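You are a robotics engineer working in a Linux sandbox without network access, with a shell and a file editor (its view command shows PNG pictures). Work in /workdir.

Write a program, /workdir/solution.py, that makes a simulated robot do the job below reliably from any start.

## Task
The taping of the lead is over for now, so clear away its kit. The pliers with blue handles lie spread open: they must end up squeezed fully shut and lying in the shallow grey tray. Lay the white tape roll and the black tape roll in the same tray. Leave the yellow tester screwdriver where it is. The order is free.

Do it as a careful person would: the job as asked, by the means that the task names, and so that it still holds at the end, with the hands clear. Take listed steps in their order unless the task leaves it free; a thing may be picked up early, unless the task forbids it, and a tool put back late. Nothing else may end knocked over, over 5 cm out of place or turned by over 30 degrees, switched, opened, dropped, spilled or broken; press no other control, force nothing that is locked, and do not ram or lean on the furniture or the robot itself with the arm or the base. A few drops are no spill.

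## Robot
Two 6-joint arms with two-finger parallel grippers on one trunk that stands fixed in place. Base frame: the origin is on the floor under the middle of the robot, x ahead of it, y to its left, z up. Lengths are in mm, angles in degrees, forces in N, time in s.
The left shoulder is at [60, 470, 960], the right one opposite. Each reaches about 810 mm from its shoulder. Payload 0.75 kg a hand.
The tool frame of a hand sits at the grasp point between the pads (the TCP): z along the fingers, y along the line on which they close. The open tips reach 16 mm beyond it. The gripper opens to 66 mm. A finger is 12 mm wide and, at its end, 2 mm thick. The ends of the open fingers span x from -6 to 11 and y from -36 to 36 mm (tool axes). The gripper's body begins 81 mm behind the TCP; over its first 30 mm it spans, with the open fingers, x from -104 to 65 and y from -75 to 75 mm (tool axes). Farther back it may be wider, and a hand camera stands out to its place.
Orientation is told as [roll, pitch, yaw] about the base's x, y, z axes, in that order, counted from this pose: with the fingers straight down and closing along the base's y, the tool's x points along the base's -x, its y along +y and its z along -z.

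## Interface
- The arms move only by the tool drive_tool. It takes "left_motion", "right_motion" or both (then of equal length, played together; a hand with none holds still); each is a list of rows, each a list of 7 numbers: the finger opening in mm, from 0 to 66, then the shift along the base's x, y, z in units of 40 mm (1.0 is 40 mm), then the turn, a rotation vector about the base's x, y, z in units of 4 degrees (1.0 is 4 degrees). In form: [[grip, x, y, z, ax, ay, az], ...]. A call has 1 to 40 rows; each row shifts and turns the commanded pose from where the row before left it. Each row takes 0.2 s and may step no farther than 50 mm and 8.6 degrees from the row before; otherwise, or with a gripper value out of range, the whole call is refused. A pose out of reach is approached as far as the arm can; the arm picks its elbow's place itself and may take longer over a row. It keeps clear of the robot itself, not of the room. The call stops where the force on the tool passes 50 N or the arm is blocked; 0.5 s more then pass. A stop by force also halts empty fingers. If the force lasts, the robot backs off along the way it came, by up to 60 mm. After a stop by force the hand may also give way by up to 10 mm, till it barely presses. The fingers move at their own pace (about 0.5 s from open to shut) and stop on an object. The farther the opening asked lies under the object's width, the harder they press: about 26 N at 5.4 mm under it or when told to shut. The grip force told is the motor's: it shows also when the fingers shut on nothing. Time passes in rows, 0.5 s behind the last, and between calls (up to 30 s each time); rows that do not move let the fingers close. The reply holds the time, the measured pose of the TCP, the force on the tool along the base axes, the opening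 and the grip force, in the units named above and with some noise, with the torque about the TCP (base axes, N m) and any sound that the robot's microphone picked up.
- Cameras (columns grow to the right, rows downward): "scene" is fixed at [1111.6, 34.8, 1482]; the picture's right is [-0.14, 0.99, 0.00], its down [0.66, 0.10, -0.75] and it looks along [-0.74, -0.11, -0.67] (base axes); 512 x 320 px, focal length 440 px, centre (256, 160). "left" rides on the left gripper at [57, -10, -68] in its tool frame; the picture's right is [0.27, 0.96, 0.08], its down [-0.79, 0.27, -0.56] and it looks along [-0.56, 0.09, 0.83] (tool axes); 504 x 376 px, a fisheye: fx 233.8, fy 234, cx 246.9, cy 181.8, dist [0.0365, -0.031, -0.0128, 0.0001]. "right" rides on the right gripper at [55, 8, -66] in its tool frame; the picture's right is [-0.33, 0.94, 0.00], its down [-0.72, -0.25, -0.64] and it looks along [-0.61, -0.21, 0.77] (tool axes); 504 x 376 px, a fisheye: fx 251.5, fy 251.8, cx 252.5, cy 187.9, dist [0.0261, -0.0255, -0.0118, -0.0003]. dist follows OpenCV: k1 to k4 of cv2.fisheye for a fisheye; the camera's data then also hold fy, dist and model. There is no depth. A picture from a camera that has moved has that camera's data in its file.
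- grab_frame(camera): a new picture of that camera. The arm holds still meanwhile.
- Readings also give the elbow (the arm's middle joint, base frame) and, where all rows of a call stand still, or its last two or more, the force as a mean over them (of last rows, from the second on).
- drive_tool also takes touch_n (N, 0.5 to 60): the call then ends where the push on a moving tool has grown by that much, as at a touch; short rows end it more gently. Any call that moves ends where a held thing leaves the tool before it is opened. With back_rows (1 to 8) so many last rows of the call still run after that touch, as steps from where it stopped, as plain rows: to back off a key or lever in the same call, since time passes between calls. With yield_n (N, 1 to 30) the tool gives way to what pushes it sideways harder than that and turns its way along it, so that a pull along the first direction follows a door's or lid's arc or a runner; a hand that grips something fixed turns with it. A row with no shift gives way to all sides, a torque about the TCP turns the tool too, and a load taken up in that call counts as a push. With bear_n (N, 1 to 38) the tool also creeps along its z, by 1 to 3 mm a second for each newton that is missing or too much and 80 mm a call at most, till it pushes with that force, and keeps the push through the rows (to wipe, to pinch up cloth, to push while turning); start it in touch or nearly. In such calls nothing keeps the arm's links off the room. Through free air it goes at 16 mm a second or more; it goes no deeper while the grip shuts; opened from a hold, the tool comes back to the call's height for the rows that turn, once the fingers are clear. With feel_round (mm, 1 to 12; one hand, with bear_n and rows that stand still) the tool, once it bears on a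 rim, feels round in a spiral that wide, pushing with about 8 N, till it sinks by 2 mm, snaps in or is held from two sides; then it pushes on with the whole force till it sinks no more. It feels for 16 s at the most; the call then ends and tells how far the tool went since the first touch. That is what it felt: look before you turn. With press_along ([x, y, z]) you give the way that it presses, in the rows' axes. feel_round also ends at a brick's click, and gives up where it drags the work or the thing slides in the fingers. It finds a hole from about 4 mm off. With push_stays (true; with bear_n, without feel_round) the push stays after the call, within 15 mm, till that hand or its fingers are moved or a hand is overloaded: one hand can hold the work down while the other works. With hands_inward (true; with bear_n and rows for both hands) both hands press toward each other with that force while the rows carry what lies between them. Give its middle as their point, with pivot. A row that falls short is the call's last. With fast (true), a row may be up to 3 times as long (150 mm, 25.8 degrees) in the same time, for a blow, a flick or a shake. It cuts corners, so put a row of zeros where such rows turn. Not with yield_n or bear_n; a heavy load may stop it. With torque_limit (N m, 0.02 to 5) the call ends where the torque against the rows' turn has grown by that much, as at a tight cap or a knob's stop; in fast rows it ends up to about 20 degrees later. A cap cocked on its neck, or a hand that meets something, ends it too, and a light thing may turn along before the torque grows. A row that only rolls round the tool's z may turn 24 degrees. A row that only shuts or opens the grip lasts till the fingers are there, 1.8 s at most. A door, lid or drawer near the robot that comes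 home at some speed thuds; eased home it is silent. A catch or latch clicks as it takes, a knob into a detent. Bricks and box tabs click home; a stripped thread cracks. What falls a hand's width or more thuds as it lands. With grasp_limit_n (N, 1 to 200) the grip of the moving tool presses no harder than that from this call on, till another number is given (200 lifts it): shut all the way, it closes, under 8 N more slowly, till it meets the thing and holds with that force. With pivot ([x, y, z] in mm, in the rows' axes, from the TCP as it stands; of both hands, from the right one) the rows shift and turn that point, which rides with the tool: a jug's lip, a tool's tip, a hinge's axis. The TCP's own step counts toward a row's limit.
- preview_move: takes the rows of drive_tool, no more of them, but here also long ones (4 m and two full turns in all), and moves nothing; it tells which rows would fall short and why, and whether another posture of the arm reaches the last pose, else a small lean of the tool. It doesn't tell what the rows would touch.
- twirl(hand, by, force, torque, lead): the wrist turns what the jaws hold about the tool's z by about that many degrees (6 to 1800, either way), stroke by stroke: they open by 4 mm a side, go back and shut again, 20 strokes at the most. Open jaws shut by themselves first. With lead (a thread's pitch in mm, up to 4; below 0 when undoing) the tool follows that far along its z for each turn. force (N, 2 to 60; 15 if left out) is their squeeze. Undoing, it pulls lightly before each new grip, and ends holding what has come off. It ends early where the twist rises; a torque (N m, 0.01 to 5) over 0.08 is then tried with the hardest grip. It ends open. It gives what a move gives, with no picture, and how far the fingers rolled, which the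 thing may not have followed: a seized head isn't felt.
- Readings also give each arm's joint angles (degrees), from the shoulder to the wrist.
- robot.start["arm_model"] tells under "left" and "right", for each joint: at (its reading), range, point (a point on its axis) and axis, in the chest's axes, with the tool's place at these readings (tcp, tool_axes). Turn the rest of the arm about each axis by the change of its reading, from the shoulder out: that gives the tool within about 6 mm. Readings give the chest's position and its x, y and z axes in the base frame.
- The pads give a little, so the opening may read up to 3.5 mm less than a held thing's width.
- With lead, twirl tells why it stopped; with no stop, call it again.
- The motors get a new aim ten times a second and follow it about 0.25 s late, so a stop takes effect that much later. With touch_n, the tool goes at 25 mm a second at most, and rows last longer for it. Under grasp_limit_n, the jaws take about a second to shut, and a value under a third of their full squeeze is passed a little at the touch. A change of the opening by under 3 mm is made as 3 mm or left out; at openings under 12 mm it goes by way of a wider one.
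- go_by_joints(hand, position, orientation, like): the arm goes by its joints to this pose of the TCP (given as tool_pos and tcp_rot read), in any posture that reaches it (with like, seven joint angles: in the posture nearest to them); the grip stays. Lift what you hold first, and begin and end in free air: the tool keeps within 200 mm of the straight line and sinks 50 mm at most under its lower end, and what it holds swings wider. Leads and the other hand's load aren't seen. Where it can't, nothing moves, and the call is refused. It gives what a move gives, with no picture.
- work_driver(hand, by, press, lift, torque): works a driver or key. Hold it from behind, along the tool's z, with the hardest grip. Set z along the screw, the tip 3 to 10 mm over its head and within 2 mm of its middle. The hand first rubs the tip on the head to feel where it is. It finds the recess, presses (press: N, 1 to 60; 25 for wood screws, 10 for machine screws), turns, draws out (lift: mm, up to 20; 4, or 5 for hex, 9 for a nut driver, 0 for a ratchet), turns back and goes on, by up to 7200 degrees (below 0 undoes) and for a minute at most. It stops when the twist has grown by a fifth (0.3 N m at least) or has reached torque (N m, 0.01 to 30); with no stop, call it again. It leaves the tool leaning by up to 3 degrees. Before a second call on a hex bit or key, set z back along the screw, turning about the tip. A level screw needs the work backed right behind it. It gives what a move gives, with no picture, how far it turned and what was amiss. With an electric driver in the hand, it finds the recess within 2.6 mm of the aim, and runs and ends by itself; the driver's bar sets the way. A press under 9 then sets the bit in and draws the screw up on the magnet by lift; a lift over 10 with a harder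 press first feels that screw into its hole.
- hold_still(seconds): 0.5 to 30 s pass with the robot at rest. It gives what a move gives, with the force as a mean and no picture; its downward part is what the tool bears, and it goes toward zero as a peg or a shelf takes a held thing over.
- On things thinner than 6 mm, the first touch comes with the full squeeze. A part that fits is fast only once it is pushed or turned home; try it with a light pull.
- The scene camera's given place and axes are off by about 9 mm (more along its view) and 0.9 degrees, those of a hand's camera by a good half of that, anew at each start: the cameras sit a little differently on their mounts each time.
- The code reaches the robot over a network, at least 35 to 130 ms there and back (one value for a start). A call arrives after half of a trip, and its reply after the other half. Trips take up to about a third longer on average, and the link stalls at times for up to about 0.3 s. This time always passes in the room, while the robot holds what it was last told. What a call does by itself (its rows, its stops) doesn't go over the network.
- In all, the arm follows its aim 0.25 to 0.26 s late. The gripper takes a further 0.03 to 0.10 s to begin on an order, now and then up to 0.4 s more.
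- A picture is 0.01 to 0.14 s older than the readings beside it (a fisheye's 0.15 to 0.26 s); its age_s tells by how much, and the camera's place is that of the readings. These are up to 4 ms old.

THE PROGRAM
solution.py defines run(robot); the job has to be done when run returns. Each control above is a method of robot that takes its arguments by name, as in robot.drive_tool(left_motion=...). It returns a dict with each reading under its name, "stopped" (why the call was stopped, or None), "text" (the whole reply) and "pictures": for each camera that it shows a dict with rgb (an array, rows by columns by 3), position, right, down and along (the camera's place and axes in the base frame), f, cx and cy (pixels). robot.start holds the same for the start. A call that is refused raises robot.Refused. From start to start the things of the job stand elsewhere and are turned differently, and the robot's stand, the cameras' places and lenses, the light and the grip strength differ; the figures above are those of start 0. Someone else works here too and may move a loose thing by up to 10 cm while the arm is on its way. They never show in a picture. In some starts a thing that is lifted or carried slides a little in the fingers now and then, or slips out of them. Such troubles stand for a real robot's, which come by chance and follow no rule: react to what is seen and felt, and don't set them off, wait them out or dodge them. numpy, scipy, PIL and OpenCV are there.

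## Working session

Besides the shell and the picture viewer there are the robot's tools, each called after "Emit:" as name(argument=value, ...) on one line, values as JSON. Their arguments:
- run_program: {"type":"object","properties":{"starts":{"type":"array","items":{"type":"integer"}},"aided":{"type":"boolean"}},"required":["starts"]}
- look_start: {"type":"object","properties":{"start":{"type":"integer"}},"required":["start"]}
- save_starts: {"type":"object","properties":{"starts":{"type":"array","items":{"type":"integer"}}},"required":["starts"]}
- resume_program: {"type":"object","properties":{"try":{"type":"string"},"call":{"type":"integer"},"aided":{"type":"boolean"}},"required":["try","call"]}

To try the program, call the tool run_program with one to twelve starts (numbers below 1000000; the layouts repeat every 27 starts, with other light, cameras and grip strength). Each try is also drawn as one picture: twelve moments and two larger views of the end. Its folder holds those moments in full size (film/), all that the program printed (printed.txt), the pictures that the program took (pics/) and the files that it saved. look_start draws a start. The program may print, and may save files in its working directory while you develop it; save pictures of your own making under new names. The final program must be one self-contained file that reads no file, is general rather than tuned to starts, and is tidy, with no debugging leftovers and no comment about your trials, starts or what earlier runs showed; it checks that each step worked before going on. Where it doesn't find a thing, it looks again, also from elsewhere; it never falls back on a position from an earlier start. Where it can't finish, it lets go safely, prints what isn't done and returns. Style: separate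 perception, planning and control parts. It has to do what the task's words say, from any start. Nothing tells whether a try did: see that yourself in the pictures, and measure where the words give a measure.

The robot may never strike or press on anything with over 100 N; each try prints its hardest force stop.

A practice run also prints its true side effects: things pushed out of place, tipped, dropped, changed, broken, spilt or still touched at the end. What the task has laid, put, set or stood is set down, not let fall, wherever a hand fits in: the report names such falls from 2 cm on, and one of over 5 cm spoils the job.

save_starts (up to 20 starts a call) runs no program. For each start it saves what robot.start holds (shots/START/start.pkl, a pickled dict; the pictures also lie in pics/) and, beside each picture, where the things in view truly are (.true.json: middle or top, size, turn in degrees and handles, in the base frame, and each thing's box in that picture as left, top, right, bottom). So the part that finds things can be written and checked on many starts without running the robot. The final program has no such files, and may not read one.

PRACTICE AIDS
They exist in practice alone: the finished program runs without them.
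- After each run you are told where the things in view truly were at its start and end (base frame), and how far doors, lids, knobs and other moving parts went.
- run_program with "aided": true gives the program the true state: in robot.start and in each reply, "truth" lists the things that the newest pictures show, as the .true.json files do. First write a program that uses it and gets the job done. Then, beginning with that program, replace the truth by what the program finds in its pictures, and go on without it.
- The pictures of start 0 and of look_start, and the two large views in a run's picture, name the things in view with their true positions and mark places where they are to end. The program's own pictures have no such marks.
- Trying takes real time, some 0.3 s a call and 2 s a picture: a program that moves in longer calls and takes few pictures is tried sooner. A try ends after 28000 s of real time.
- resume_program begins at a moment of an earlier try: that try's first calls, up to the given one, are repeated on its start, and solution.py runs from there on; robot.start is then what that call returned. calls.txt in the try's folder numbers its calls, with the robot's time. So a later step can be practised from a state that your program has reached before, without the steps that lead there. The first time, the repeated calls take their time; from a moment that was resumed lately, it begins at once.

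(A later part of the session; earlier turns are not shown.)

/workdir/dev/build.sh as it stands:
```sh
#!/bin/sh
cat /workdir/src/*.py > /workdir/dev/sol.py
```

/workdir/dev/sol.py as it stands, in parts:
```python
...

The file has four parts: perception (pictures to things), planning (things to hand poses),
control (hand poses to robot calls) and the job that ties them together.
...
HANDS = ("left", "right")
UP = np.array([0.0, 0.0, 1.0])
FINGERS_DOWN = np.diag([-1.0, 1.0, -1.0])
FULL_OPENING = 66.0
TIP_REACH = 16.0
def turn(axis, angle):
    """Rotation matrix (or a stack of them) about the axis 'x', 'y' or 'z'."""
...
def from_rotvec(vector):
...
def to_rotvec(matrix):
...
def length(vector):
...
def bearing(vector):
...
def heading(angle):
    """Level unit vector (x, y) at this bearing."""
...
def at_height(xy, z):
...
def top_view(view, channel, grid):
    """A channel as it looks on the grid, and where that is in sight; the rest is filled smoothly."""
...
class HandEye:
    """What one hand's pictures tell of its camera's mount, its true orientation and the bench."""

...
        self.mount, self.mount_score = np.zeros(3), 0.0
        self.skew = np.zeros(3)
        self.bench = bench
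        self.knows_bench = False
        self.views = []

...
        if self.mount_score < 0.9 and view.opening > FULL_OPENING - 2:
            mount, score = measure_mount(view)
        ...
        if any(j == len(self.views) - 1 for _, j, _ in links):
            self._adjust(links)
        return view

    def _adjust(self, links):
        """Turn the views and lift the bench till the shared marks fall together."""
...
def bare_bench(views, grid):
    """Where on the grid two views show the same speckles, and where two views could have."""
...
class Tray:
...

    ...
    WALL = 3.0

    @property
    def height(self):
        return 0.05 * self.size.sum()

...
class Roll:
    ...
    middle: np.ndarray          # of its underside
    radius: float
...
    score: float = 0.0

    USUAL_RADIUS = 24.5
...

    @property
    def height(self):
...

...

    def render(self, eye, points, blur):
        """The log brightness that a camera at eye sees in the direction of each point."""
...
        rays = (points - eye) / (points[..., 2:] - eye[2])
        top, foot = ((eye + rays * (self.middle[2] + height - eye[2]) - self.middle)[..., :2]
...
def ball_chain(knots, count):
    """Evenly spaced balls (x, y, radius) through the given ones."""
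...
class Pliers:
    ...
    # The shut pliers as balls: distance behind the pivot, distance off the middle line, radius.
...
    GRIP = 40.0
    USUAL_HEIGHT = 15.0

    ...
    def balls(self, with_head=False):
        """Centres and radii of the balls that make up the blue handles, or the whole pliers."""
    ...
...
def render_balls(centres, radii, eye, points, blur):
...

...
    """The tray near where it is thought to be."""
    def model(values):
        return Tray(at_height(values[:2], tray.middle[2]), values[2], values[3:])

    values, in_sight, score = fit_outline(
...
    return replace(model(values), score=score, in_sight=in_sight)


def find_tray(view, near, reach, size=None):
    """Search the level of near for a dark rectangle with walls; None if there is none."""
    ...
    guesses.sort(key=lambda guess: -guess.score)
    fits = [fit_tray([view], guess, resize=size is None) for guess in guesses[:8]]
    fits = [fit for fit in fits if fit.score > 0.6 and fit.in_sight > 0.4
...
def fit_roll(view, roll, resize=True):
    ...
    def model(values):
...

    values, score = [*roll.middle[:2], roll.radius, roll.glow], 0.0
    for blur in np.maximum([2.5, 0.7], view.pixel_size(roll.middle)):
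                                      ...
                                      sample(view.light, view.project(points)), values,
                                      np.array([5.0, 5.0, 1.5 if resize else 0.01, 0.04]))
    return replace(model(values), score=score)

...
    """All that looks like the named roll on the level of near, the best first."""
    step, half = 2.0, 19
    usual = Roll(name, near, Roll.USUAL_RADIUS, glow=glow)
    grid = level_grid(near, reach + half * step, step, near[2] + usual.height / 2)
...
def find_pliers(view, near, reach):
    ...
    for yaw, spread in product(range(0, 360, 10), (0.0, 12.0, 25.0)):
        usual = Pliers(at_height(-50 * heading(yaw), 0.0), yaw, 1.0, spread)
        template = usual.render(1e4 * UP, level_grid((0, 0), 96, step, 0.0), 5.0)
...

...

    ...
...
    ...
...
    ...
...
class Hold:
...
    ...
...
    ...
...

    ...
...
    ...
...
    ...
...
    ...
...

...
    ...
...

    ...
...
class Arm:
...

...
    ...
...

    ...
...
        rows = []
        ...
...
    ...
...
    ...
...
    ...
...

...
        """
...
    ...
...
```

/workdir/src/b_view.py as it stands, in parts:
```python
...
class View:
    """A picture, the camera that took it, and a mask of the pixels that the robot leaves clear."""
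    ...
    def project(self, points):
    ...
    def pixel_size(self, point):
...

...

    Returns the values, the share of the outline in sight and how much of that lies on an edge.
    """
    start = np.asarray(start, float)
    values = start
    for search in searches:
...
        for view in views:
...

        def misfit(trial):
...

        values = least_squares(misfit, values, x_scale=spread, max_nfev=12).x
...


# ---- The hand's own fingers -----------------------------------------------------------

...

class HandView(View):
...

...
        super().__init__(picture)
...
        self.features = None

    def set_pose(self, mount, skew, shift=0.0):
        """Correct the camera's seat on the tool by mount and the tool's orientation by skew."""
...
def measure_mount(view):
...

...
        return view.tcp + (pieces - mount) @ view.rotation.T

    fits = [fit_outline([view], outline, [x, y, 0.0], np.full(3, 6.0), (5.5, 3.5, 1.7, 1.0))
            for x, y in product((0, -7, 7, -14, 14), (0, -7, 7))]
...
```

```bash
cd /workdir/src; python3 - <<'E'
s=open('b_view.py').read()
a=s.index("def fit_outline");b=s.index("# ---- The hand's own fingers")
s=s[:a]+'''def fit_outline(views, outline, start, spread, searches):
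    """Fit the values of outline(values, view) to the edges in the views, seeking so many mm wide.

    Returns the values, the share of the outline in sight and how much of that lies on an edge.
    """
    start = np.asarray(start, float)
    values = start
    for search in searches:
        targets = []
        for view in views:
            pieces = outline(values, view)
            pixels = np.clip(round(search / view.pixel_size(pieces.mean(axis=(0, 1)))), 2, 40)
            normal, edge, strength, _ = seek_edges(view, pieces, pixels)
            targets.append((view, normal, edge, np.clip((strength - 0.05) / 0.2, 0, 1), max(0.7, pixels / 4)))

        def misfit(trial):
            parts = [(trial - start) / spread]
            for view, normal, edge, weight, slack in targets:
                miss = np.sum((view.project(outline(trial, view)[:, 0]) - edge) * normal, axis=1)
                parts.append(weight * slack * np.arctan(miss / slack))
            return np.concatenate(parts)

        values = least_squares(misfit, values, x_scale=spread, max_nfev=12).x
    found = [seek_edges(view, outline(values, view), 1.5)[2:] for view in views]
    strength, in_sight = (np.array(part) for part in zip(*found))
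    return values, in_sight.any(axis=0).mean(), np.sum(in_sight & (strength > 0.12)) / max(in_sight.sum(), 1)


'''+s[b:]
a=s.index("class HandView");b=s.index("    def set_pose")
s=s[:a]+'''class HandView(View):
    """A hand camera's picture; seat and seat_axes tell how that camera sits in the tool frame."""

    def __init__(self, picture, seat, seat_axes, opening):
        super().__init__(picture)
        self.seat, self.seat_axes, self.opening = seat, seat_axes, opening
        self.rotation = self.read_rotation = self.axes.T @ seat_axes
        self.tcp = self.position - self.rotation @ seat
        self.features = None

'''+s[b:]
s=s.replace("def outline(mount):","def outline(mount, _):").replace("fit_outline(view, outline, [x, y, 0.0], np.full(3, 6.0), (16, 10, 5, 3))","fit_outline([view], outline, [x, y, 0.0], np.full(3, 6.0), (5.5, 3.5, 1.7, 1.0))")
open('b_view.py','w').write(s)

s=open('c_bench.py').read()
a=s.index("    def __init__(self, bench):");b=s.index("        if self.mount_score < 0.9")
s=s[:a]+'''    def __init__(self, picture, tcp, rotation, bench):
        first = View(picture)
        self.seat, self.seat_axes = (first.position - tcp) @ rotation, first.axes @ rotation
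        self.mount, self.mount_score = np.zeros(3), 0.0
        self.skew = np.zeros(3)
        self.bench = bench
        self.knows_bench = False
        self.views = []

    def take_in(self, picture, opening):
        """Refine the calibration with a new picture; returns its view, with the pose corrected."""
        view = HandView(picture, self.seat, self.seat_axes, opening)
'''+s[b:]
s=s.replace("            self._adjust(links)\n","            self._adjust(links)\n        return view\n")
open('c_bench.py','w').write(s)

s=open('d_things.py').read()
a=s.index("    HANDLE = np.vstack");b=s.index("    USUAL_HEIGHT = 15")
s=s[:a]+'''    HANDLE = np.vstack([ball_chain([[36, 9.6, 5.7], [42, 9.6, 6.0], [52, 11.6, 5.9], [64, 15.8, 7.0],
                                    [80, 19.7, 6.9], [100, 23.4, 7.2], [125, 23.0, 6.7], [151.3, 21.9, 5.7]], 30),
                        ball_chain([[37.4, 10.9, 7.7], [33.9, 19.1, 3.8]], 4)])
    HEAD = ball_chain([[-43, 0, 6], [-20, 0, 13], [0, 0, 14], [25, 0, 12]], 7)
    GRIP = 40.0
'''+s[b:]
s=s.replace('''    def render(self, eye, points, blur):
        """1 where''','''    def discs(self):
        """The footprint as discs: their centres and radii."""
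        return self.balls(with_head=True)

    def render(self, eye, points, blur):
        """1 where''')
s=s.replace("usual = Pliers(at_height(-40 * heading(yaw), 0.0)","usual = Pliers(at_height(-50 * heading(yaw), 0.0)")
s=s.replace('''    radius: float
    score: float = 0.0
''','''    radius: float
    yaw: float = 0.0            # free to choose
    glow: float = 0.0           # how much lighter it looks against its ground than against the bench
    score: float = 0.0
''')
s=s.replace('''    def render(self, eye, points, blur):
        """The log brightness that a camera at eye sees in the direction of each point."""
        hole, core, (tape_face, core_face, inner, ground, outer) = self.LOOKS[self.name]
''','''    def discs(self):
        """The footprint as discs: their centres and radii."""
        return self.middle[None], np.array([self.radius])

    def render(self, eye, points, blur):
        """The log brightness that a camera at eye sees in the direction of each point."""
        hole, core, ground, shades = self.LOOKS[self.name]
        tape_face, core_face, inner, outer = np.add(shades, self.glow)
''')
a=s.index("    # Radii of the hole");b=s.index("    @property\n    def height(self):\n        return 0.71")
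s=s[:a]+'''    TRAY_GLOW = 0.5
    # Radii of the hole and of the core as shares of the roll's; then the log brightness, against the
    # bench, of the ground in the hole, and of the tape's face, the core's face, the inner and outer wall.
    LOOKS = {"white roll": (0.69, 0.72, -0.35, (0.35, -0.3, -1.1, 0.0)),
             "black roll": (0.76, 0.82, -0.2, (-1.0, -0.1, -0.75, -1.2))}

'''+s[b:]
a=s.index("def fit_tray");b=s.index("def find_tray")
s=s[:a]+'''def fit_tray(views, tray, resize=False, slack=25.0):
    """The tray near where it is thought to be."""
    def model(values):
        return Tray(at_height(values[:2], tray.middle[2]), values[2], values[3:])

    values, in_sight, score = fit_outline(
        views, lambda values, view: model(values).outline(view.position), [*tray.middle[:2], tray.yaw, *tray.size],
        np.array([0.6 * slack, 0.6 * slack, 0.3 * slack] + [15 if resize else 0.01] * 2), np.geomspace(slack, 2.0, 5))
    return replace(model(values), score=score, in_sight=in_sight)


'''+s[b:]
s=s.replace("fit_tray(view, guess,","fit_tray([view], guess,")
s=s.replace("return Roll(roll.name, at_height(values[:2], roll.middle[2]), values[2])","return replace(roll, middle=at_height(values[:2], roll.middle[2]), radius=values[2], glow=values[3])")
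s=s.replace("[*roll.middle[:2], roll.radius], 0.0","[*roll.middle[:2], roll.radius, roll.glow], 0.0").replace("1.5 if resize else 0.01]))","1.5 if resize else 0.01, 0.04]))")
s=s.replace("def find_rolls(view, name, near, reach):","def find_rolls(view, name, near, reach, glow=0.0):").replace("Roll(name, near, Roll.USUAL_RADIUS)","Roll(name, near, Roll.USUAL_RADIUS, glow=glow)")
open('d_things.py','w').write(s)
E
cat > e_plan.py <<'E'
# ======================================================================================
# Planning
# ======================================================================================

CARRY_HEIGHT = 42.0     # of a carried thing's underside over the bench: well over the tray's rim
# The gripper's body in the tool frame.
HAND_BODY = np.array([*product((-25, 25), (-75, -40, 0, 40, 75), (-81, -111)),
                      *product((-104, -65), (-28, 28), (-81, -130))], float)


def beyond(value, limit, unit):
    """A cost that grows with the square of how far a value passes its limit."""
    return (np.maximum(value - limit, 0.0) / unit) ** 2


class Kinematics:
    """One arm with its elbow up. Its joints: swing, shoulder lift, elbow bend and the wrist's three."""

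    TOOL_ON_STRAIGHT_WRIST = turn("y", 90.0)

    def __init__(self, model, chest):
        shoulder, elbow, wrist = np.array(model["point"])[[1, 3, 5]]
        self.shoulder = shoulder + chest
        self.upper, self.fore = length(elbow - shoulder), length(wrist - elbow)
        self.hand = length(model["tcp"] - wrist)

    def wrist(self, position, rotation):
        """The wrist's middle, from the shoulder."""
        return position - self.hand * rotation[..., 2] - self.shoulder

    def joints(self, position, rotation):
        wrist = self.wrist(position, rotation)
        span = length(wrist)
        at_shoulder, at_wrist = (np.degrees(np.arccos(np.clip((a * a + span ** 2 - b * b) / (2 * a * span), -1, 1)))
                                 for a, b in ((self.upper, self.fore), (self.fore, self.upper)))
        swing, rise = bearing(wrist), np.degrees(np.arcsin(wrist[..., 2] / span))
        bent = turn("y", rise - at_wrist) @ turn("z", -swing) @ rotation @ self.TOOL_ON_STRAIGHT_WRIST.T
        return np.stack([swing, rise + at_shoulder, at_shoulder + at_wrist,
                         np.degrees(np.arctan2(bent[..., 1, 0], -bent[..., 2, 0])),
                         np.degrees(np.arccos(np.clip(bent[..., 0, 0], -1, 1))),
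                         np.degrees(np.arctan2(bent[..., 0, 1], bent[..., 0, 2]))], axis=-1)

    def pose(self, joints):
        upper = turn("z", joints[0]) @ turn("y", -joints[1])
        fore = upper @ turn("y", joints[2])
        tool = fore @ turn("x", joints[3]) @ turn("y", joints[4]) @ turn("x", joints[5])
        position = self.shoulder + self.upper * upper[:, 0] + self.fore * fore[:, 0] + self.hand * tool[:, 0]
        return position, tool @ self.TOOL_ON_STRAIGHT_WRIST

    def strain(self, position, rotation):
        """0 for an easy pose, more near full stretch, a straight wrist or a joint's end; inf past them."""
        swing, lift, bend, roll, pitch, twist = np.moveaxis(self.joints(position, rotation), -1, 0)
        spare = self.upper + self.fore - length(self.wrist(position, rotation))
        cost = (beyond(-spare, -45, 15) + beyond(-pitch, -28, 8) + beyond(-lift, -18, 5)
                + beyond(abs(roll), 35, 20) + beyond(abs(twist), 120, 30))
        possible = ((spare > 5) & (lift > 12) & (bend < 155) & (pitch > 12) & (pitch < 120)
                    & (abs(swing) < 120) & (abs(roll) < 85) & (abs(twist) < 167))
        return np.where(possible, cost, np.inf)

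    def way(self, start, end, shares):
        """Poses between two: round the shoulder, at an even climb, never through the twist's dead end."""
        def unfold(position, rotation):
            wrist = self.wrist(position, rotation)
            local = Rotation.from_matrix(turn("z", -bearing(wrist)) @ rotation @ FINGERS_DOWN)
            return np.r_[bearing(wrist), length(wrist[:2]), position[2], local.as_euler("XYZ", degrees=True)]

        first, last = unfold(*start), unfold(*end)
        swing, radius, z, *angles = (first + np.outer(shares, last - first)).T
        rotations = (turn("z", swing) @ turn("x", angles[0]) @ turn("y", angles[1]) @ turn("z", angles[2])
                     @ FINGERS_DOWN)
        xy = self.shoulder[:2] + radius[:, None] * heading(swing) + self.hand * rotations[:, :2, 2]
        return at_height(xy, z), rotations


@dataclass(frozen=True)
class Hold:
    """The tool's pose in the frame of the thing that it holds."""
    offset: np.ndarray
    rotation: np.ndarray

    @classmethod
    def astride(cls, thing, flip, pitch, cant):
        """The pads on both sides of the thing's middle, the lowest fingertip on the ground."""
        rotation = turn("z", flip) @ turn("x", cant) @ turn("y", -pitch) @ FINGERS_DOWN
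        tips = np.array(list(product(FINGER_OUTLINE[2:4, 0], (-FULL_OPENING / 2, FULL_OPENING / 2), [TIP_REACH])))
        height = -np.min(tips @ rotation[2])
        depth = (thing.height / 2 - height - PAD_MIDDLE * rotation[2, 0]) / rotation[2, 2]
        return cls(at_height(-rotation @ [PAD_MIDDLE, 0.0, depth], height), rotation)

    @classmethod
    def of(cls, thing, position, rotation):
        spin = turn("z", -thing.yaw)
        return cls(spin @ (position - thing.middle), spin @ rotation)

    def pose(self, middle, yaw):
        spin = turn("z", yaw)
        return middle + spin @ self.offset, spin @ self.rotation

    def carried(self, thing, position, rotation):
        """The thing where it is when the tool has this pose."""
        spin = rotation @ self.rotation.T
        return replace(thing, middle=position - spin @ self.offset, yaw=float(bearing(spin[:, 0])))


class Surroundings:
    """What a hand has to keep off: the tray's walls, other things, unknown clutter, the robot's own deck."""

    STEP, REACH = 2.0, 600.0
    CLUTTER_HEIGHT = 75.0
    DECK_FRONT, DECK_TOP = 100.0, -40.0     # from a shoulder

    def __init__(self, tray, thing, others, views):
        self.tray, self.bench = tray, tray.middle[2]
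        self.grid = level_grid((tray.middle + thing.middle) / 2, self.REACH, self.STEP, self.bench)
        room = tray.room(self.grid)
        low = (np.abs(room + tray.WALL / 2) < tray.WALL / 2 + 0.5) | self._covered_by(others)
        self.low_gap = self._gap_to(low)
        self.bare, compared = bare_bench(views, self.grid)
        explained = (self._gap_to(low | self._covered_by([thing])) < 18) | (room > 0)
        self.clutter = ndimage.binary_opening(compared & ~self.bare & ~explained, iterations=6)
        self.clutter_gap = self._gap_to(self.clutter)

    def _covered_by(self, things):
        mask = np.zeros(self.grid.shape[:2], np.uint8)
        for thing in things:
            for centre, radius in zip(*thing.discs()):
                cv2.circle(mask, self._cells(centre).tolist(), round(radius / self.STEP), 1, -1)
        return mask > 0

    def _gap_to(self, mask):
        return np.minimum(self.STEP * cv2.distanceTransform((~mask).astype(np.uint8), cv2.DIST_L2, 5), self.REACH)

    def _cells(self, points):
        cells = np.rint((points[..., :2] - self.grid[0, 0, :2]) / self.STEP).astype(int)
        return np.clip(cells, 0, len(self.grid) - 1)

    def read(self, chart, points):
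        cells = self._cells(points)
        return chart[cells[..., 1], cells[..., 0]]

    def hand_cost(self, arm, position, rotation, opening):
        """How tightly the hand fits at these poses."""
        camera = arm.eye.seat - 8 * arm.eye.seat_axes[2] + 16 * np.vstack([np.eye(3), -np.eye(3)])
        shape = np.vstack([finger_corners(opening, -1), finger_corners(opening, 1), camera, HAND_BODY])
        points = position[:, None] + shape @ np.swapaxes(rotation, -1, -2)
        height = points[..., 2] - self.bench
        from_deck = points - arm.kinematics.shoulder - [self.DECK_FRONT, 0.0, self.DECK_TOP]
        low = np.maximum(self.read(self.low_gap, points), 2 * (height - self.tray.height))
        clutter = np.maximum(self.read(self.clutter_gap, points), height - self.CLUTTER_HEIGHT)
        deck = from_deck[..., [0, 2]].max(axis=-1)
        return (beyond(-low.min(axis=1), -12, 2) + beyond(-deck.min(axis=1), -15, 2)
                + beyond(-clutter.min(axis=1), -15, 5) + 0.5 * np.sum(np.minimum(low, clutter) < 1, axis=1)
                + beyond(-height[:, -len(camera) - len(HAND_BODY):].min(axis=1), -22, 3))

    def tray_spots(self, thing):
        """Places and turns in which the thing lies free in the tray, and how tight each is."""
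        ticks = [np.arange(-(half // 6), half // 6 + 1) * 6 for half in self.tray.size / 2 - 25]
        local = at_height(np.array(list(product(*ticks))), self.tray.WALL)
        middles = self.tray.middle + local @ turn("z", self.tray.yaw).T
        yaws = self.tray.yaw + np.arange(0, 360, 15 if isinstance(thing, Roll) else 5)
        return self._spots(thing, middles, yaws, np.minimum(self.low_gap, self.tray.room(self.grid)), 4)

    def bench_spots(self, thing):
        """The same for bare bench, where a thing can be put down on its way."""
        gap = np.minimum(self.low_gap, self._gap_to(~ndimage.binary_closing(self.bare, iterations=5)))
        return self._spots(thing, self.grid[::8, ::8][gap[::8, ::8] > 40], np.arange(0, 360, 15), gap, 15)

    def _spots(self, thing, middles, yaws, gap, least):
        centres, radii = replace(thing, middle=np.zeros(3), yaw=0.0).discs()
        turned = centres @ np.swapaxes(turn("z", yaws), -1, -2)
        room = np.array([np.min(self.read(gap, middles[:, None] + discs) - radii, axis=1) for discs in turned])
        which_yaw, which_middle = np.nonzero(room > least)
        return middles[which_middle], yaws[which_yaw], beyond(-room[room > least], -17, 3)


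def grip_width(thing):
    """About what the fingers read when they hold the thing (the pliers shut)."""
    return 2 * thing.radius if isinstance(thing, Roll) else 36 * thing.scale


def cheapest(arm, hold, middles, yaws, costs, surroundings, opening):
    """The best of these poses of the thing for this hold: its whole cost, middle and yaw."""
    positions, rotations = hold.pose(middles, yaws)
    costs = costs + np.maximum(arm.strain(positions, rotations), arm.strain(positions + CARRY_HEIGHT * UP, rotations))
    order = np.argsort(costs)
    best = (np.inf, None, None)
    for batch in np.array_split(order, 1 + len(order) // 600):
        if len(batch) == 0 or costs[batch[0]] >= best[0]:
            break
        totals = costs[batch] + surroundings.hand_cost(arm, positions[batch], rotations[batch], opening)
        if totals.min() < best[0]:
            winner = batch[totals.argmin()]
            best = (totals.min(), middles[winner], yaws[winner])
    return best


@dataclass(frozen=True)
class Transfer:
    cost: float
    arm: "Arm"
    hold: Hold
    pick_yaw: float
    goal: "Roll | Pliers"


def release_opening(width):
    return min(width + 10.0, FULL_OPENING)


def plan_transfer(arm, thing, spots, surroundings):
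    """The easiest way for this arm to bring the thing to one of the spots; None if it can't."""
    middles, yaws, tightness = spots
    if isinstance(thing, Roll):
        pick_yaws, grips = np.arange(0.0, 360.0, 10.0), product([0], range(-20, 45, 5), [0])
    else:
        pick_yaws, grips = np.array([thing.yaw]), product([0, 180], range(-25, 40, 5), range(-12, 13, 3))

    def awkwardness(grip):
        flip, pitch, cant = grip
        return flip / 360 + (pitch / 15) ** 2 + (cant / 3) ** 2

    best = None
    for grip in sorted(grips, key=awkwardness):
        hold = Hold.astride(thing, *grip)
        cost, _, pick_yaw = cheapest(arm, hold, np.tile(thing.middle, (len(pick_yaws), 1)), pick_yaws,
                                     awkwardness(grip), surroundings, FULL_OPENING)
        if cost < (best.cost if best else np.inf):
            cost, middle, yaw = cheapest(arm, hold, middles, yaws, cost + tightness, surroundings,
                                         release_opening(grip_width(thing)))
            if cost < (best.cost if best else np.inf):
                best = Transfer(cost, arm, hold, pick_yaw, replace(thing, middle=middle, yaw=yaw))
    return best


def viewing_pose(arm, target, height, swing=0.0):
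    """A pose from which the hand's camera has the target in clear sight, swung so many mm to the side."""
    away = target - arm.kinematics.shoulder
    distance = length(away[:2])
    direction = bearing(away) + np.degrees(swing / distance)
    radii, pitches = np.array(list(product(range(200, 700, 10), range(-20, 25, 5)))).T
    positions = at_height(arm.kinematics.shoulder[:2] + radii[:, None] * heading(direction), target[2] + height)
    rotations = turn("z", direction) @ turn("y", -pitches) @ FINGERS_DOWN
    sight = np.einsum("nij,ni->nj", rotations, target - positions) - arm.eye.seat
    off_fingers = np.degrees(np.arctan2(-sight[:, 0], sight[:, 2]))
    cost = (arm.strain(positions, rotations) + ((off_fingers - 17) / 6) ** 2 + (pitches / 12) ** 2
            + beyond(arm.kinematics.shoulder[0] - positions[:, 0], -190, 15))
    return positions[cost.argmin()], rotations[cost.argmin()]


def arm_balls(kinematics, position, rotation):
    """Balls that cover an arm up to its gripper's body: centres and their radius."""
    swing, lift = kinematics.joints(position, rotation)[:2]
    elbow = kinematics.shoulder + kinematics.upper * (turn("z", swing) @ turn("y", -lift))[:, 0]
    corners = [kinematics.shoulder - 40 * UP, elbow, position - kinematics.hand * rotation[:, 2],
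               position - 100 * rotation[:, 2]]
    return np.vstack([np.linspace(a, b, 12) for a, b in zip(corners, corners[1:])]), 45.0


def resting_pose(kinematics, height, eye, watched):
    """A pose close to the shoulder in which the arm hides the least of the watched points from eye."""
    outward = np.sign(kinematics.shoulder[1])
    poses = [(at_height(kinematics.shoulder[:2] + 230 * heading(outward * swing), height),
              turn("z", outward * swing) @ FINGERS_DOWN) for swing in (10, 35, -15)]

    def hidden(pose):
        centres, radius = arm_balls(kinematics, *pose)
        return render_balls(np.vstack([centres, pose[0] + 50 * UP]), 2 * radius, eye, watched, 10.0).mean()

    return min(poses, key=lambda pose: round(hidden(pose), 2))


E
cat > f_control.py <<'E'
# ======================================================================================
# Control
# ======================================================================================

class JointLag:
    """How far each soft joint rests behind its command: a sag, and friction against its last motion."""

    def __init__(self):
        friction = np.array([0.1, 1.1, 0.35, 0.15, 0.15, 0.2])
        self.state = np.stack([np.zeros(6), friction], axis=1)
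        self.doubt = np.array([np.diag([0.5, 0.3 * value]) ** 2 for value in friction])
        self.limits = (0.3 * friction, 2.5 * friction)

    def expected(self, directions):
        return self.state[:, 0] + directions * self.state[:, 1]

    def learn(self, directions, lags, travel):
        """One step of a Kalman filter for each joint that was driven."""
        self.doubt += np.diag([0.08 + 0.003 * travel, 0.02 + 0.0005 * travel]) ** 2
        for joint in np.flatnonzero(directions):
            row, doubt = np.array([1.0, directions[joint]]), self.doubt[joint]
            gain = doubt @ row / (row @ doubt @ row + 0.08 ** 2)
            self.state[joint] += gain * (lags[joint] - row @ self.state[joint])
            self.doubt[joint] = doubt - np.outer(gain, row @ doubt)
        self.state[:, 1] = np.clip(self.state[:, 1], *self.limits)


class Arm:
    """One arm. Its poses are the true ones as far as its camera has found them."""

    def __init__(self, robot, name, bench):
        self.robot, self.name = robot, name
        self.kinematics = Kinematics(robot.start["arm_model"][name], np.array(robot.start["chest position"]))
        self._note(robot.start)
        picture = robot.start["pictures"][name]
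        self.eye = HandEye(picture, self.position, self.read_rotation, bench)
        self.eye.take_in(picture, self.width)
        self.lag = JointLag()
        self.command = self.joints
        self.opening = FULL_OPENING

    def _note(self, reply):
        self.position = np.array(reply[f"{self.name}_tool_pos"], float)
        angles = reply[f"{self.name}_tcp_rot"]
        self.read_rotation = Rotation.from_euler("xyz", angles, degrees=True).as_matrix() @ FINGERS_DOWN
        self.joints = self.kinematics.joints(self.position, self.read_rotation)
        self.width = reply[f"{self.name}_width"]
        self.force = np.array(reply[f"{self.name}_wrist_force"], float)

    @property
    def rotation(self):
        return from_rotvec(self.eye.skew) @ self.read_rotation

    def _as_read(self, rotation):
        return from_rotvec(-self.eye.skew) @ rotation

    def strain(self, position, rotation):
        return self.kinematics.strain(position, self._as_read(rotation))

    def look(self):
        return self.eye.take_in(self.robot.grab_frame(camera=self.name)["pictures"][self.name], self.width)

    def _drive(self, commands, rest=1):
        """Send joint commands as rows, then stand still for some; False if the call was stopped."""
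        rows = []
        poses = [self.kinematics.pose(joints) for joints in [self.command, *commands]]
        for (position, rotation), (next_position, next_rotation) in zip(poses, poses[1:]):
            shift, spin = next_position - position, to_rotvec(next_rotation @ rotation.T)
            parts = int(max(length(shift) / 48, length(spin) / 8.3)) + 1
            rows += [[self.opening, *(shift / parts / 40), *(spin / parts / 4)]] * parts
        rows = np.array(rows + [[self.opening] + [0.0] * 6] * rest).tolist()
        for first in range(0, len(rows), 40):
            reply = self.robot.drive_tool(**{f"{self.name}_motion": rows[first:first + 40]})
            self._note(reply)
            if reply["stopped"]:
                print(f"{self.name} arm: {reply['stopped']}")
                self.command = self.joints
                return False
        self.command = [self.command, *commands][-1]
        return True

    def _lead(self, aims, start):
        """Commands that run ahead of the aims by each joint's lag, and the joints' last directions."""
        commands, directions, mark, lead = [], np.zeros(6), start, self.command - start
        for aim in aims:
            moving = np.abs(aim - mark) > 0.06
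            directions, mark = np.where(moving, np.sign(aim - mark), directions), np.where(moving, aim, mark)
            commands.append(aim + np.where(directions == 0, lead, self.lag.expected(directions)))
        return commands, directions

    def move(self, position, rotation=None, pace=30.0, within=6.0):
        """Go to a pose at so many mm a row, correcting till it is near enough; False if stopped."""
        goal = (position, self.read_rotation if rotation is None else self._as_read(rotation))
        for _ in range(4):
            here = (self.position, self.read_rotation)
            positions, rotations = self.kinematics.way(here, goal, np.linspace(0, 1, 9))
            travel = length(np.diff(positions, axis=0)).sum()
            spin = length(to_rotvec(rotations[1:] @ np.swapaxes(rotations[:-1], 1, 2))).sum()
            count = int(1.4 * max(travel, 4.5 * spin) / pace) + 1 + (travel > 6)
            shares = np.arange(1, count + 1) / count
            eased = shares - 0.4 * np.sin(2 * np.pi * shares) / (2 * np.pi)
            aims = self.kinematics.joints(*self.kinematics.way(here, goal, eased))
            commands, directions = self._lead(aims, self.joints)
            if not self._drive(commands):
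                return False
            if np.abs(self.command - self.joints).max() > 6:
                self.command = self.joints + self.lag.expected(directions)      # the rows fell short
            else:
                self.lag.learn(directions, self.command - self.joints, travel + 2 * spin)
            askew = length(to_rotvec(goal[1] @ self.read_rotation.T))
            if length((position - self.position) * [1, 1, 0.6]) < within and askew < 1 + within / 3:
                break
        return True

    def lower(self, position, rotation, overshoot=9.0):
        """Sink to a pose and a little past it, till something bears the hand; then ease off.

        Returns how far above the pose the hand came to rest.
        """
        rotation = self._as_read(rotation)
        aim, joints = self.position, self.joints
        heights = [(aim[2], aim[2])]
        while aim[2] > position[2] - overshoot:
            aim = at_height(aim + 0.6 * (position - self.position), aim[2] - 2.5)
            before, joints = joints, self.kinematics.joints(aim, rotation)
            if not self._drive(self._lead([joints], before)[0], rest=0):
                break
            heights.append((aim[2], self.position[2]))
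            if len(heights) > 2 and heights[-3][1] - self.position[2] < 1.5 and self.position[2] - aim[2] > 3.5:
                break
        self._drive([self.joints + self.lag.expected(np.array([0, -0.7, 0, 0, 0, 0]))], rest=0)
        return self.position[2] - position[2]

    def rise_to(self, z, pace=20.0):
        """Go straight up, drawing in toward the shoulder only as far as the arm's reach demands."""
        if z <= self.position[2]:
            return True
        inward = at_height(heading(bearing(self.kinematics.shoulder - self.position)), 0.0)
        goals = at_height(self.position, z) + np.arange(0, 150, 3)[:, None] * inward
        spans = length(self.kinematics.wrist(goals, self.read_rotation))
        return self.move(goals[np.argmax(spans < self.kinematics.upper + self.kinematics.fore - 4)], pace=pace)

    def set_fingers(self, opening):
        self.opening = float(opening)
        self._drive([], rest=3)


E
cd ../dev; ./build.sh; python3 -c "
from sol import *
np.set_printoptions(precision=1,suppress=True,linewidth=200)
for sp in (25,0):
  p=Pliers(np.array([Pliers.GRIP,0,0.]),0,1,sp);c,r=p.balls()
  xs=np.arange(26,64,2);print(xs*1.);print(np.array([np.max(np.where(abs(c[:,0]-x)<r,c[:,1]+np.sqrt(np.maximum(r*r-(c[:,0]-x)**2,0)),0)) for x in xs]))
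"
cat sol.py > ../solution.py; cat >> ../solution.py <<'E'
import pickle
def run(robot):
    T=robot.start['truth'];f=open('log.txt','w')
    tr=[t for t in T if t['name']=='bench tray' and 'top' not in t][0];z0=tr['foot_top_z'][0]
    rolls=sorted([t for t in T if t['name']=='insulating tape roll'],key=lambda t:t['size'][0])
    h='left' if rolls[0]['centre'][1]>-200 else 'right'
    arms={n:Arm(robot,n,z0+40) for n in HANDS};a=arms[h];out=[]
    od=a._drive
    def dr(c,rest=1):
        r=od(c,rest);print('   ',len(c),a.position.round(1),a.force,(a.command-a.joints).round(2),a.width,file=f);return r
    a._drive=dr
    def look(tag):
        d=robot.grab_frame(camera=h);v=a.eye.take_in(d['pictures'][h],a.width);out.append((tag,d['pictures'][h],v.position,v.axes,v.clear>0,a.eye.bench,d['truth']));print(tag,a.eye.bench-z0,a.eye.skew,file=f)
    def mv(p,R,**k): print('move',p.round(1),file=f);a.move(p,R,**k)
    eye=robot.start['pictures']['scene']['position']
    o=arms['left' if h=='right' else 'right'];o.move(*resting_pose(o.kinematics,max(z0+250,1020),eye,level_grid(tr['centre'],300,50,z0)))
    tray=Tray(at_height(tr['centre'],z0),tr['yaw']+90,np.array(tr['size'][1::-1]))
    for sw in (-35,35): mv(*viewing_pose(a,tray.middle,210,sw));look('tray')
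    R=[Roll(n,at_height(t['centre'],z0),t['size'][0]/2) for n,t in zip(Roll.LOOKS,rolls)]
    for i in (0,1):
        r=R[i]
        for sw in (-30,30): mv(*viewing_pose(a,r.middle,150,sw));look('high')
        S=Surroundings(replace(tray,middle=at_height(tray.middle,a.eye.bench)),r,[R[1-i]],a.eye.views)
        im=np.dstack([S.bare*120,np.exp(top_view(a.eye.views[-1],a.eye.views[-1].light,S.grid)[0]),S.clutter*255]);cv2.imwrite(f'clutter{i}.png',im.astype(np.uint8))
        m,y,c=S.tray_spots(r);P=plan_transfer(a,r,(m,y,c+.01*length(m-r.middle)),S);print(P,file=f)
        p,Rt=P.hold.pose(at_height(r.middle,a.eye.bench),P.pick_yaw)
        mv(p+70*UP,Rt);look('mid');mv(p+28*UP,Rt,within=1.2);look('hover')
        print('lower',p,file=f);print('rest',a.lower(p,Rt),file=f);a.set_fingers(0);mv(p+42*UP,Rt,pace=12,within=3);look('held')
        p,Rt=P.hold.pose(P.goal.middle,P.goal.yaw);mv(p+39*UP,Rt,pace=18,within=2);look('held')
        print('lower',p,file=f);print('rest',a.lower(p,Rt),file=f);a.set_fingers(a.width+10);a.rise_to(z0+60);a.rise_to(z0+120);look('placed');R[i]=P.goal
    mv(*viewing_pose(a,tray.middle,180));look('end')
    pickle.dump(out,open('views.pkl','wb'));f.close()
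E
```

```text
[26. 28. 30. 32. 34. 36. 38. 40. 42. 44. 46. 48. 50. 52. 54. 56. 58. 60. 62.]
[28.4 29.7 29.6 28.5 27.5 26.5 25.4 25.2 26.3 26.8 28.  29.8 31.  32.6 34.2 35.4 36.4 37.4 38.4]
[26. 28. 30. 32. 34. 36. 38. 40. 42. 44. 46. 48. 50. 52. 54. 56. 58. 60. 62.]
[ 0.   0.  16.9 22.4 22.9 22.3 20.5 18.8 17.1 16.  16.4 16.7 17.2 17.9 18.9 19.8 20.7 21.6 22.4]
```

Emit:
run_program(starts=[1,3,6], aided=true)

```text
start 1: the program ran to its end; ended at 132 s after 114 calls; force stops 0; side effects: none; picture: runs/008_start1/film.png
truly, at the start (base frame, mm): pliers handle middle [479.0, -352.0, 692.0], turned to 25.0 degrees (shut 0.0, open 32.0); combination pliers middle [439.0, -373.0, 692.0], turned -67.0 degrees; bench tray top [341.0, -64.0, 688.0], turned 96.0 degrees; insulating tape roll middle [366.0, 147.0, 693.0], turned 16.0 degrees; insulating tape roll middle [427.0, 254.0, 693.0], turned 114.0 degrees; bench tray middle [341.0, -64.0, 695.0], turned 96.0 degrees; light bulb middle [565.0, 158.0, 711.0], turned -121.0 degrees; hand lamp holder middle [612.0, 124.0, 704.0], turned -121.0 degrees; socket one switch middle [494.0, 339.0, 746.0], turned to -22.0 degrees (shut -22.0, open 22.0); socket two switch middle [490.0, 422.0, 746.0], turned to -22.0 degrees (shut -22.0, open 22.0); hand lamp lead middle [751.0, -20.0, 689.0]
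truly, at the end (base frame, mm): pliers handle middle [479.0, -352.0, 692.0], turned to 25.0 degrees (shut 0.0, open 32.0); combination pliers middle [439.0, -373.0, 692.0], turned -67.0 degrees; bench tray top [337.0, -64.0, 688.0], turned 96.0 degrees; insulating tape roll middle [319.0, -16.0, 696.0], turned -83.0 degrees; insulating tape roll middle [264.0, -47.0, 696.0], turned 115.0 degrees; bench tray middle [337.0, -64.0, 695.0], turned 96.0 degrees; light bulb middle [565.0, 158.0, 711.0], turned -121.0 degrees; hand lamp holder middle [612.0, 124.0, 704.0], turned -121.0 degrees; socket one switch middle [494.0, 339.0, 746.0], turned to -22.0 degrees (shut -22.0, open 22.0)
truly, parts that move: pliers handle turns from 0 (shut) to 32 (open) degrees: 25 at the start, 25 to 25 on the way, 25 at the end; socket one switch turns from -22 (shut) to 22 (open) degrees: -22 at the start, -22 to -22 on the way, -22 at the end; socket two switch turns from -22 (shut) to 22 (open) degrees: -22 at the start, -22 to -22 on the way, -22 at the end; bulb holder switch turns from -22 (shut) to 22 (open) degrees: -22 at the start, -22 to -22 on the way, -22 at the end; main breaker turns from -32 (shut) to 32 (open) degrees: 32 at the start, 32 to 32 on the way, 32 at the end; battery tester slider slides from 0 (shut) to 12 (open) mm: -0 at the start, -0 to -0 on the way, -0 at the end

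start 3: the program ran to its end; ended at 138 s after 115 calls; force stops 0; side effects: none; picture: runs/008_start3/film.png
truly, at the start (base frame, mm): pliers handle middle [369.0, -440.0, 862.0], turned to 25.0 degrees (shut 0.0, open 32.0); combination pliers middle [322.0, -424.0, 862.0], turned -113.0 degrees; bench tray top [502.0, -140.0, 858.0], turned -88.0 degrees; insulating tape roll middle [288.0, 18.0, 863.0], turned -128.0 degrees; insulating tape roll middle [457.0, 184.0, 863.0], turned 29.0 degrees; bench tray middle [502.0, -140.0, 866.0], turned -88.0 degrees; light bulb middle [639.0, 73.0, 883.0], turned -127.0 degrees; socket one switch middle [581.0, 278.0, 930.0], turned to -22.0 degrees (shut -22.0, open 22.0); hand lamp holder middle [686.0, 30.0, 875.0], turned -127.0 degrees
truly, at the end (base frame, mm): pliers handle middle [369.0, -440.0, 862.0], turned to 25.0 degrees (shut 0.0, open 32.0); combination pliers middle [322.0, -424.0, 862.0], turned -113.0 degrees; bench tray top [502.0, -139.0, 858.0], turned -88.0 degrees; insulating tape roll middle [457.0, -85.0, 867.0], turned -41.0 degrees; insulating tape roll middle [532.0, -78.0, 867.0], turned 118.0 degrees; bench tray middle [502.0, -139.0, 866.0], turned -88.0 degrees; light bulb middle [639.0, 73.0, 883.0], turned -127.0 degrees; hand lamp holder middle [686.0, 30.0, 875.0], turned -127.0 degrees; socket one switch middle [581.0, 278.0, 930.0], turned to -22.0 degrees (shut -22.0, open 22.0); socket two switch middle [587.0, 368.0, 930.0], turned to -22.0 degrees (shut -22.0, open 22.0)
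truly, parts that move: pliers handle turns from 0 (shut) to 32 (open) degrees: 25 at the start, 25 to 25 on the way, 25 at the end; socket one switch turns from -22 (shut) to 22 (open) degrees: -22 at the start, -22 to -22 on the way, -22 at the end; socket two switch turns from -22 (shut) to 22 (open) degrees: -22 at the start, -22 to -22 on the way, -22 at the end; battery tester slider slides from 0 (shut) to 13 (open) mm: 0 at the start, 0 to 0 on the way, 0 at the end; bulb holder switch turns from -22 (shut) to 22 (open) degrees: -22 at the start, -22 to -22 on the way, -22 at the end; main breaker turns from -32 (shut) to 32 (open) degrees: 32 at the start, 32 to 32 on the way, 32 at the end

start 6: the program ran to its end; ended at 133 s after 112 calls; force stops 0; side effects: none; picture: runs/008_start6/film.png
truly, at the start (base frame, mm): pliers handle middle [409.0, -848.0, 770.0], turned to 25.0 degrees (shut 0.0, open 32.0); combination pliers middle [388.0, -892.0, 771.0], turned -30.0 degrees; bench tray top [574.0, -644.0, 766.0], turned -129.0 degrees; insulating tape roll middle [705.0, -381.0, 772.0], turned -94.0 degrees; insulating tape roll middle [767.0, -465.0, 772.0], turned -64.0 degrees; bench tray middle [574.0, -644.0, 774.0], turned -129.0 degrees
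truly, at the end (base frame, mm): pliers handle middle [409.0, -848.0, 770.0], turned to 25.0 degrees (shut 0.0, open 32.0); combination pliers middle [388.0, -892.0, 771.0], turned -30.0 degrees; bench tray top [574.0, -644.0, 766.0], turned -129.0 degrees; insulating tape roll middle [563.0, -557.0, 775.0], turned -68.0 degrees; insulating tape roll middle [636.0, -623.0, 775.0], turned -14.0 degrees; bench tray middle [574.0, -644.0, 774.0], turned -129.0 degrees; light bulb middle [894.0, -645.0, 791.0], turned -169.0 degrees; top parts chest drawer middle [614.0, -744.0, 583.0], slid to 0.0 (shut 0.0, open 479.0); hand lamp holder middle [900.0, -708.0, 783.0], turned -169.0 degrees
truly, parts that move: pliers handle turns from 0 (shut) to 32 (open) degrees: 25 at the start, 25 to 25 on the way, 25 at the end; top parts chest drawer slides from 0 (shut) to 479 (open) mm: 0 at the start, 0 to 0 on the way, 0 at the end; socket one switch turns from -22 (shut) to 22 (open) degrees: -22 at the start, -22 to -22 on the way, -22 at the end; socket two switch turns from -22 (shut) to 22 (open) degrees: -22 at the start, -22 to -22 on the way, -22 at the end; bulb holder switch turns from -22 (shut) to 22 (open) degrees: -22 at the start, -22 to -22 on the way, -22 at the end; battery tester slider slides from 0 (shut) to 13 (open) mm: 0 at the start, 0 to 0 on the way, 0 at the end; second parts chest drawer slides from 0 (shut) to 479 (open) mm: 0 at the start, 0 to 0 on the way, 0 at the end; top tool chest drawer slides from 0 (shut) to 479 (open) mm: 0 at the start, 0 to 0 on the way, 0 at the end
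```

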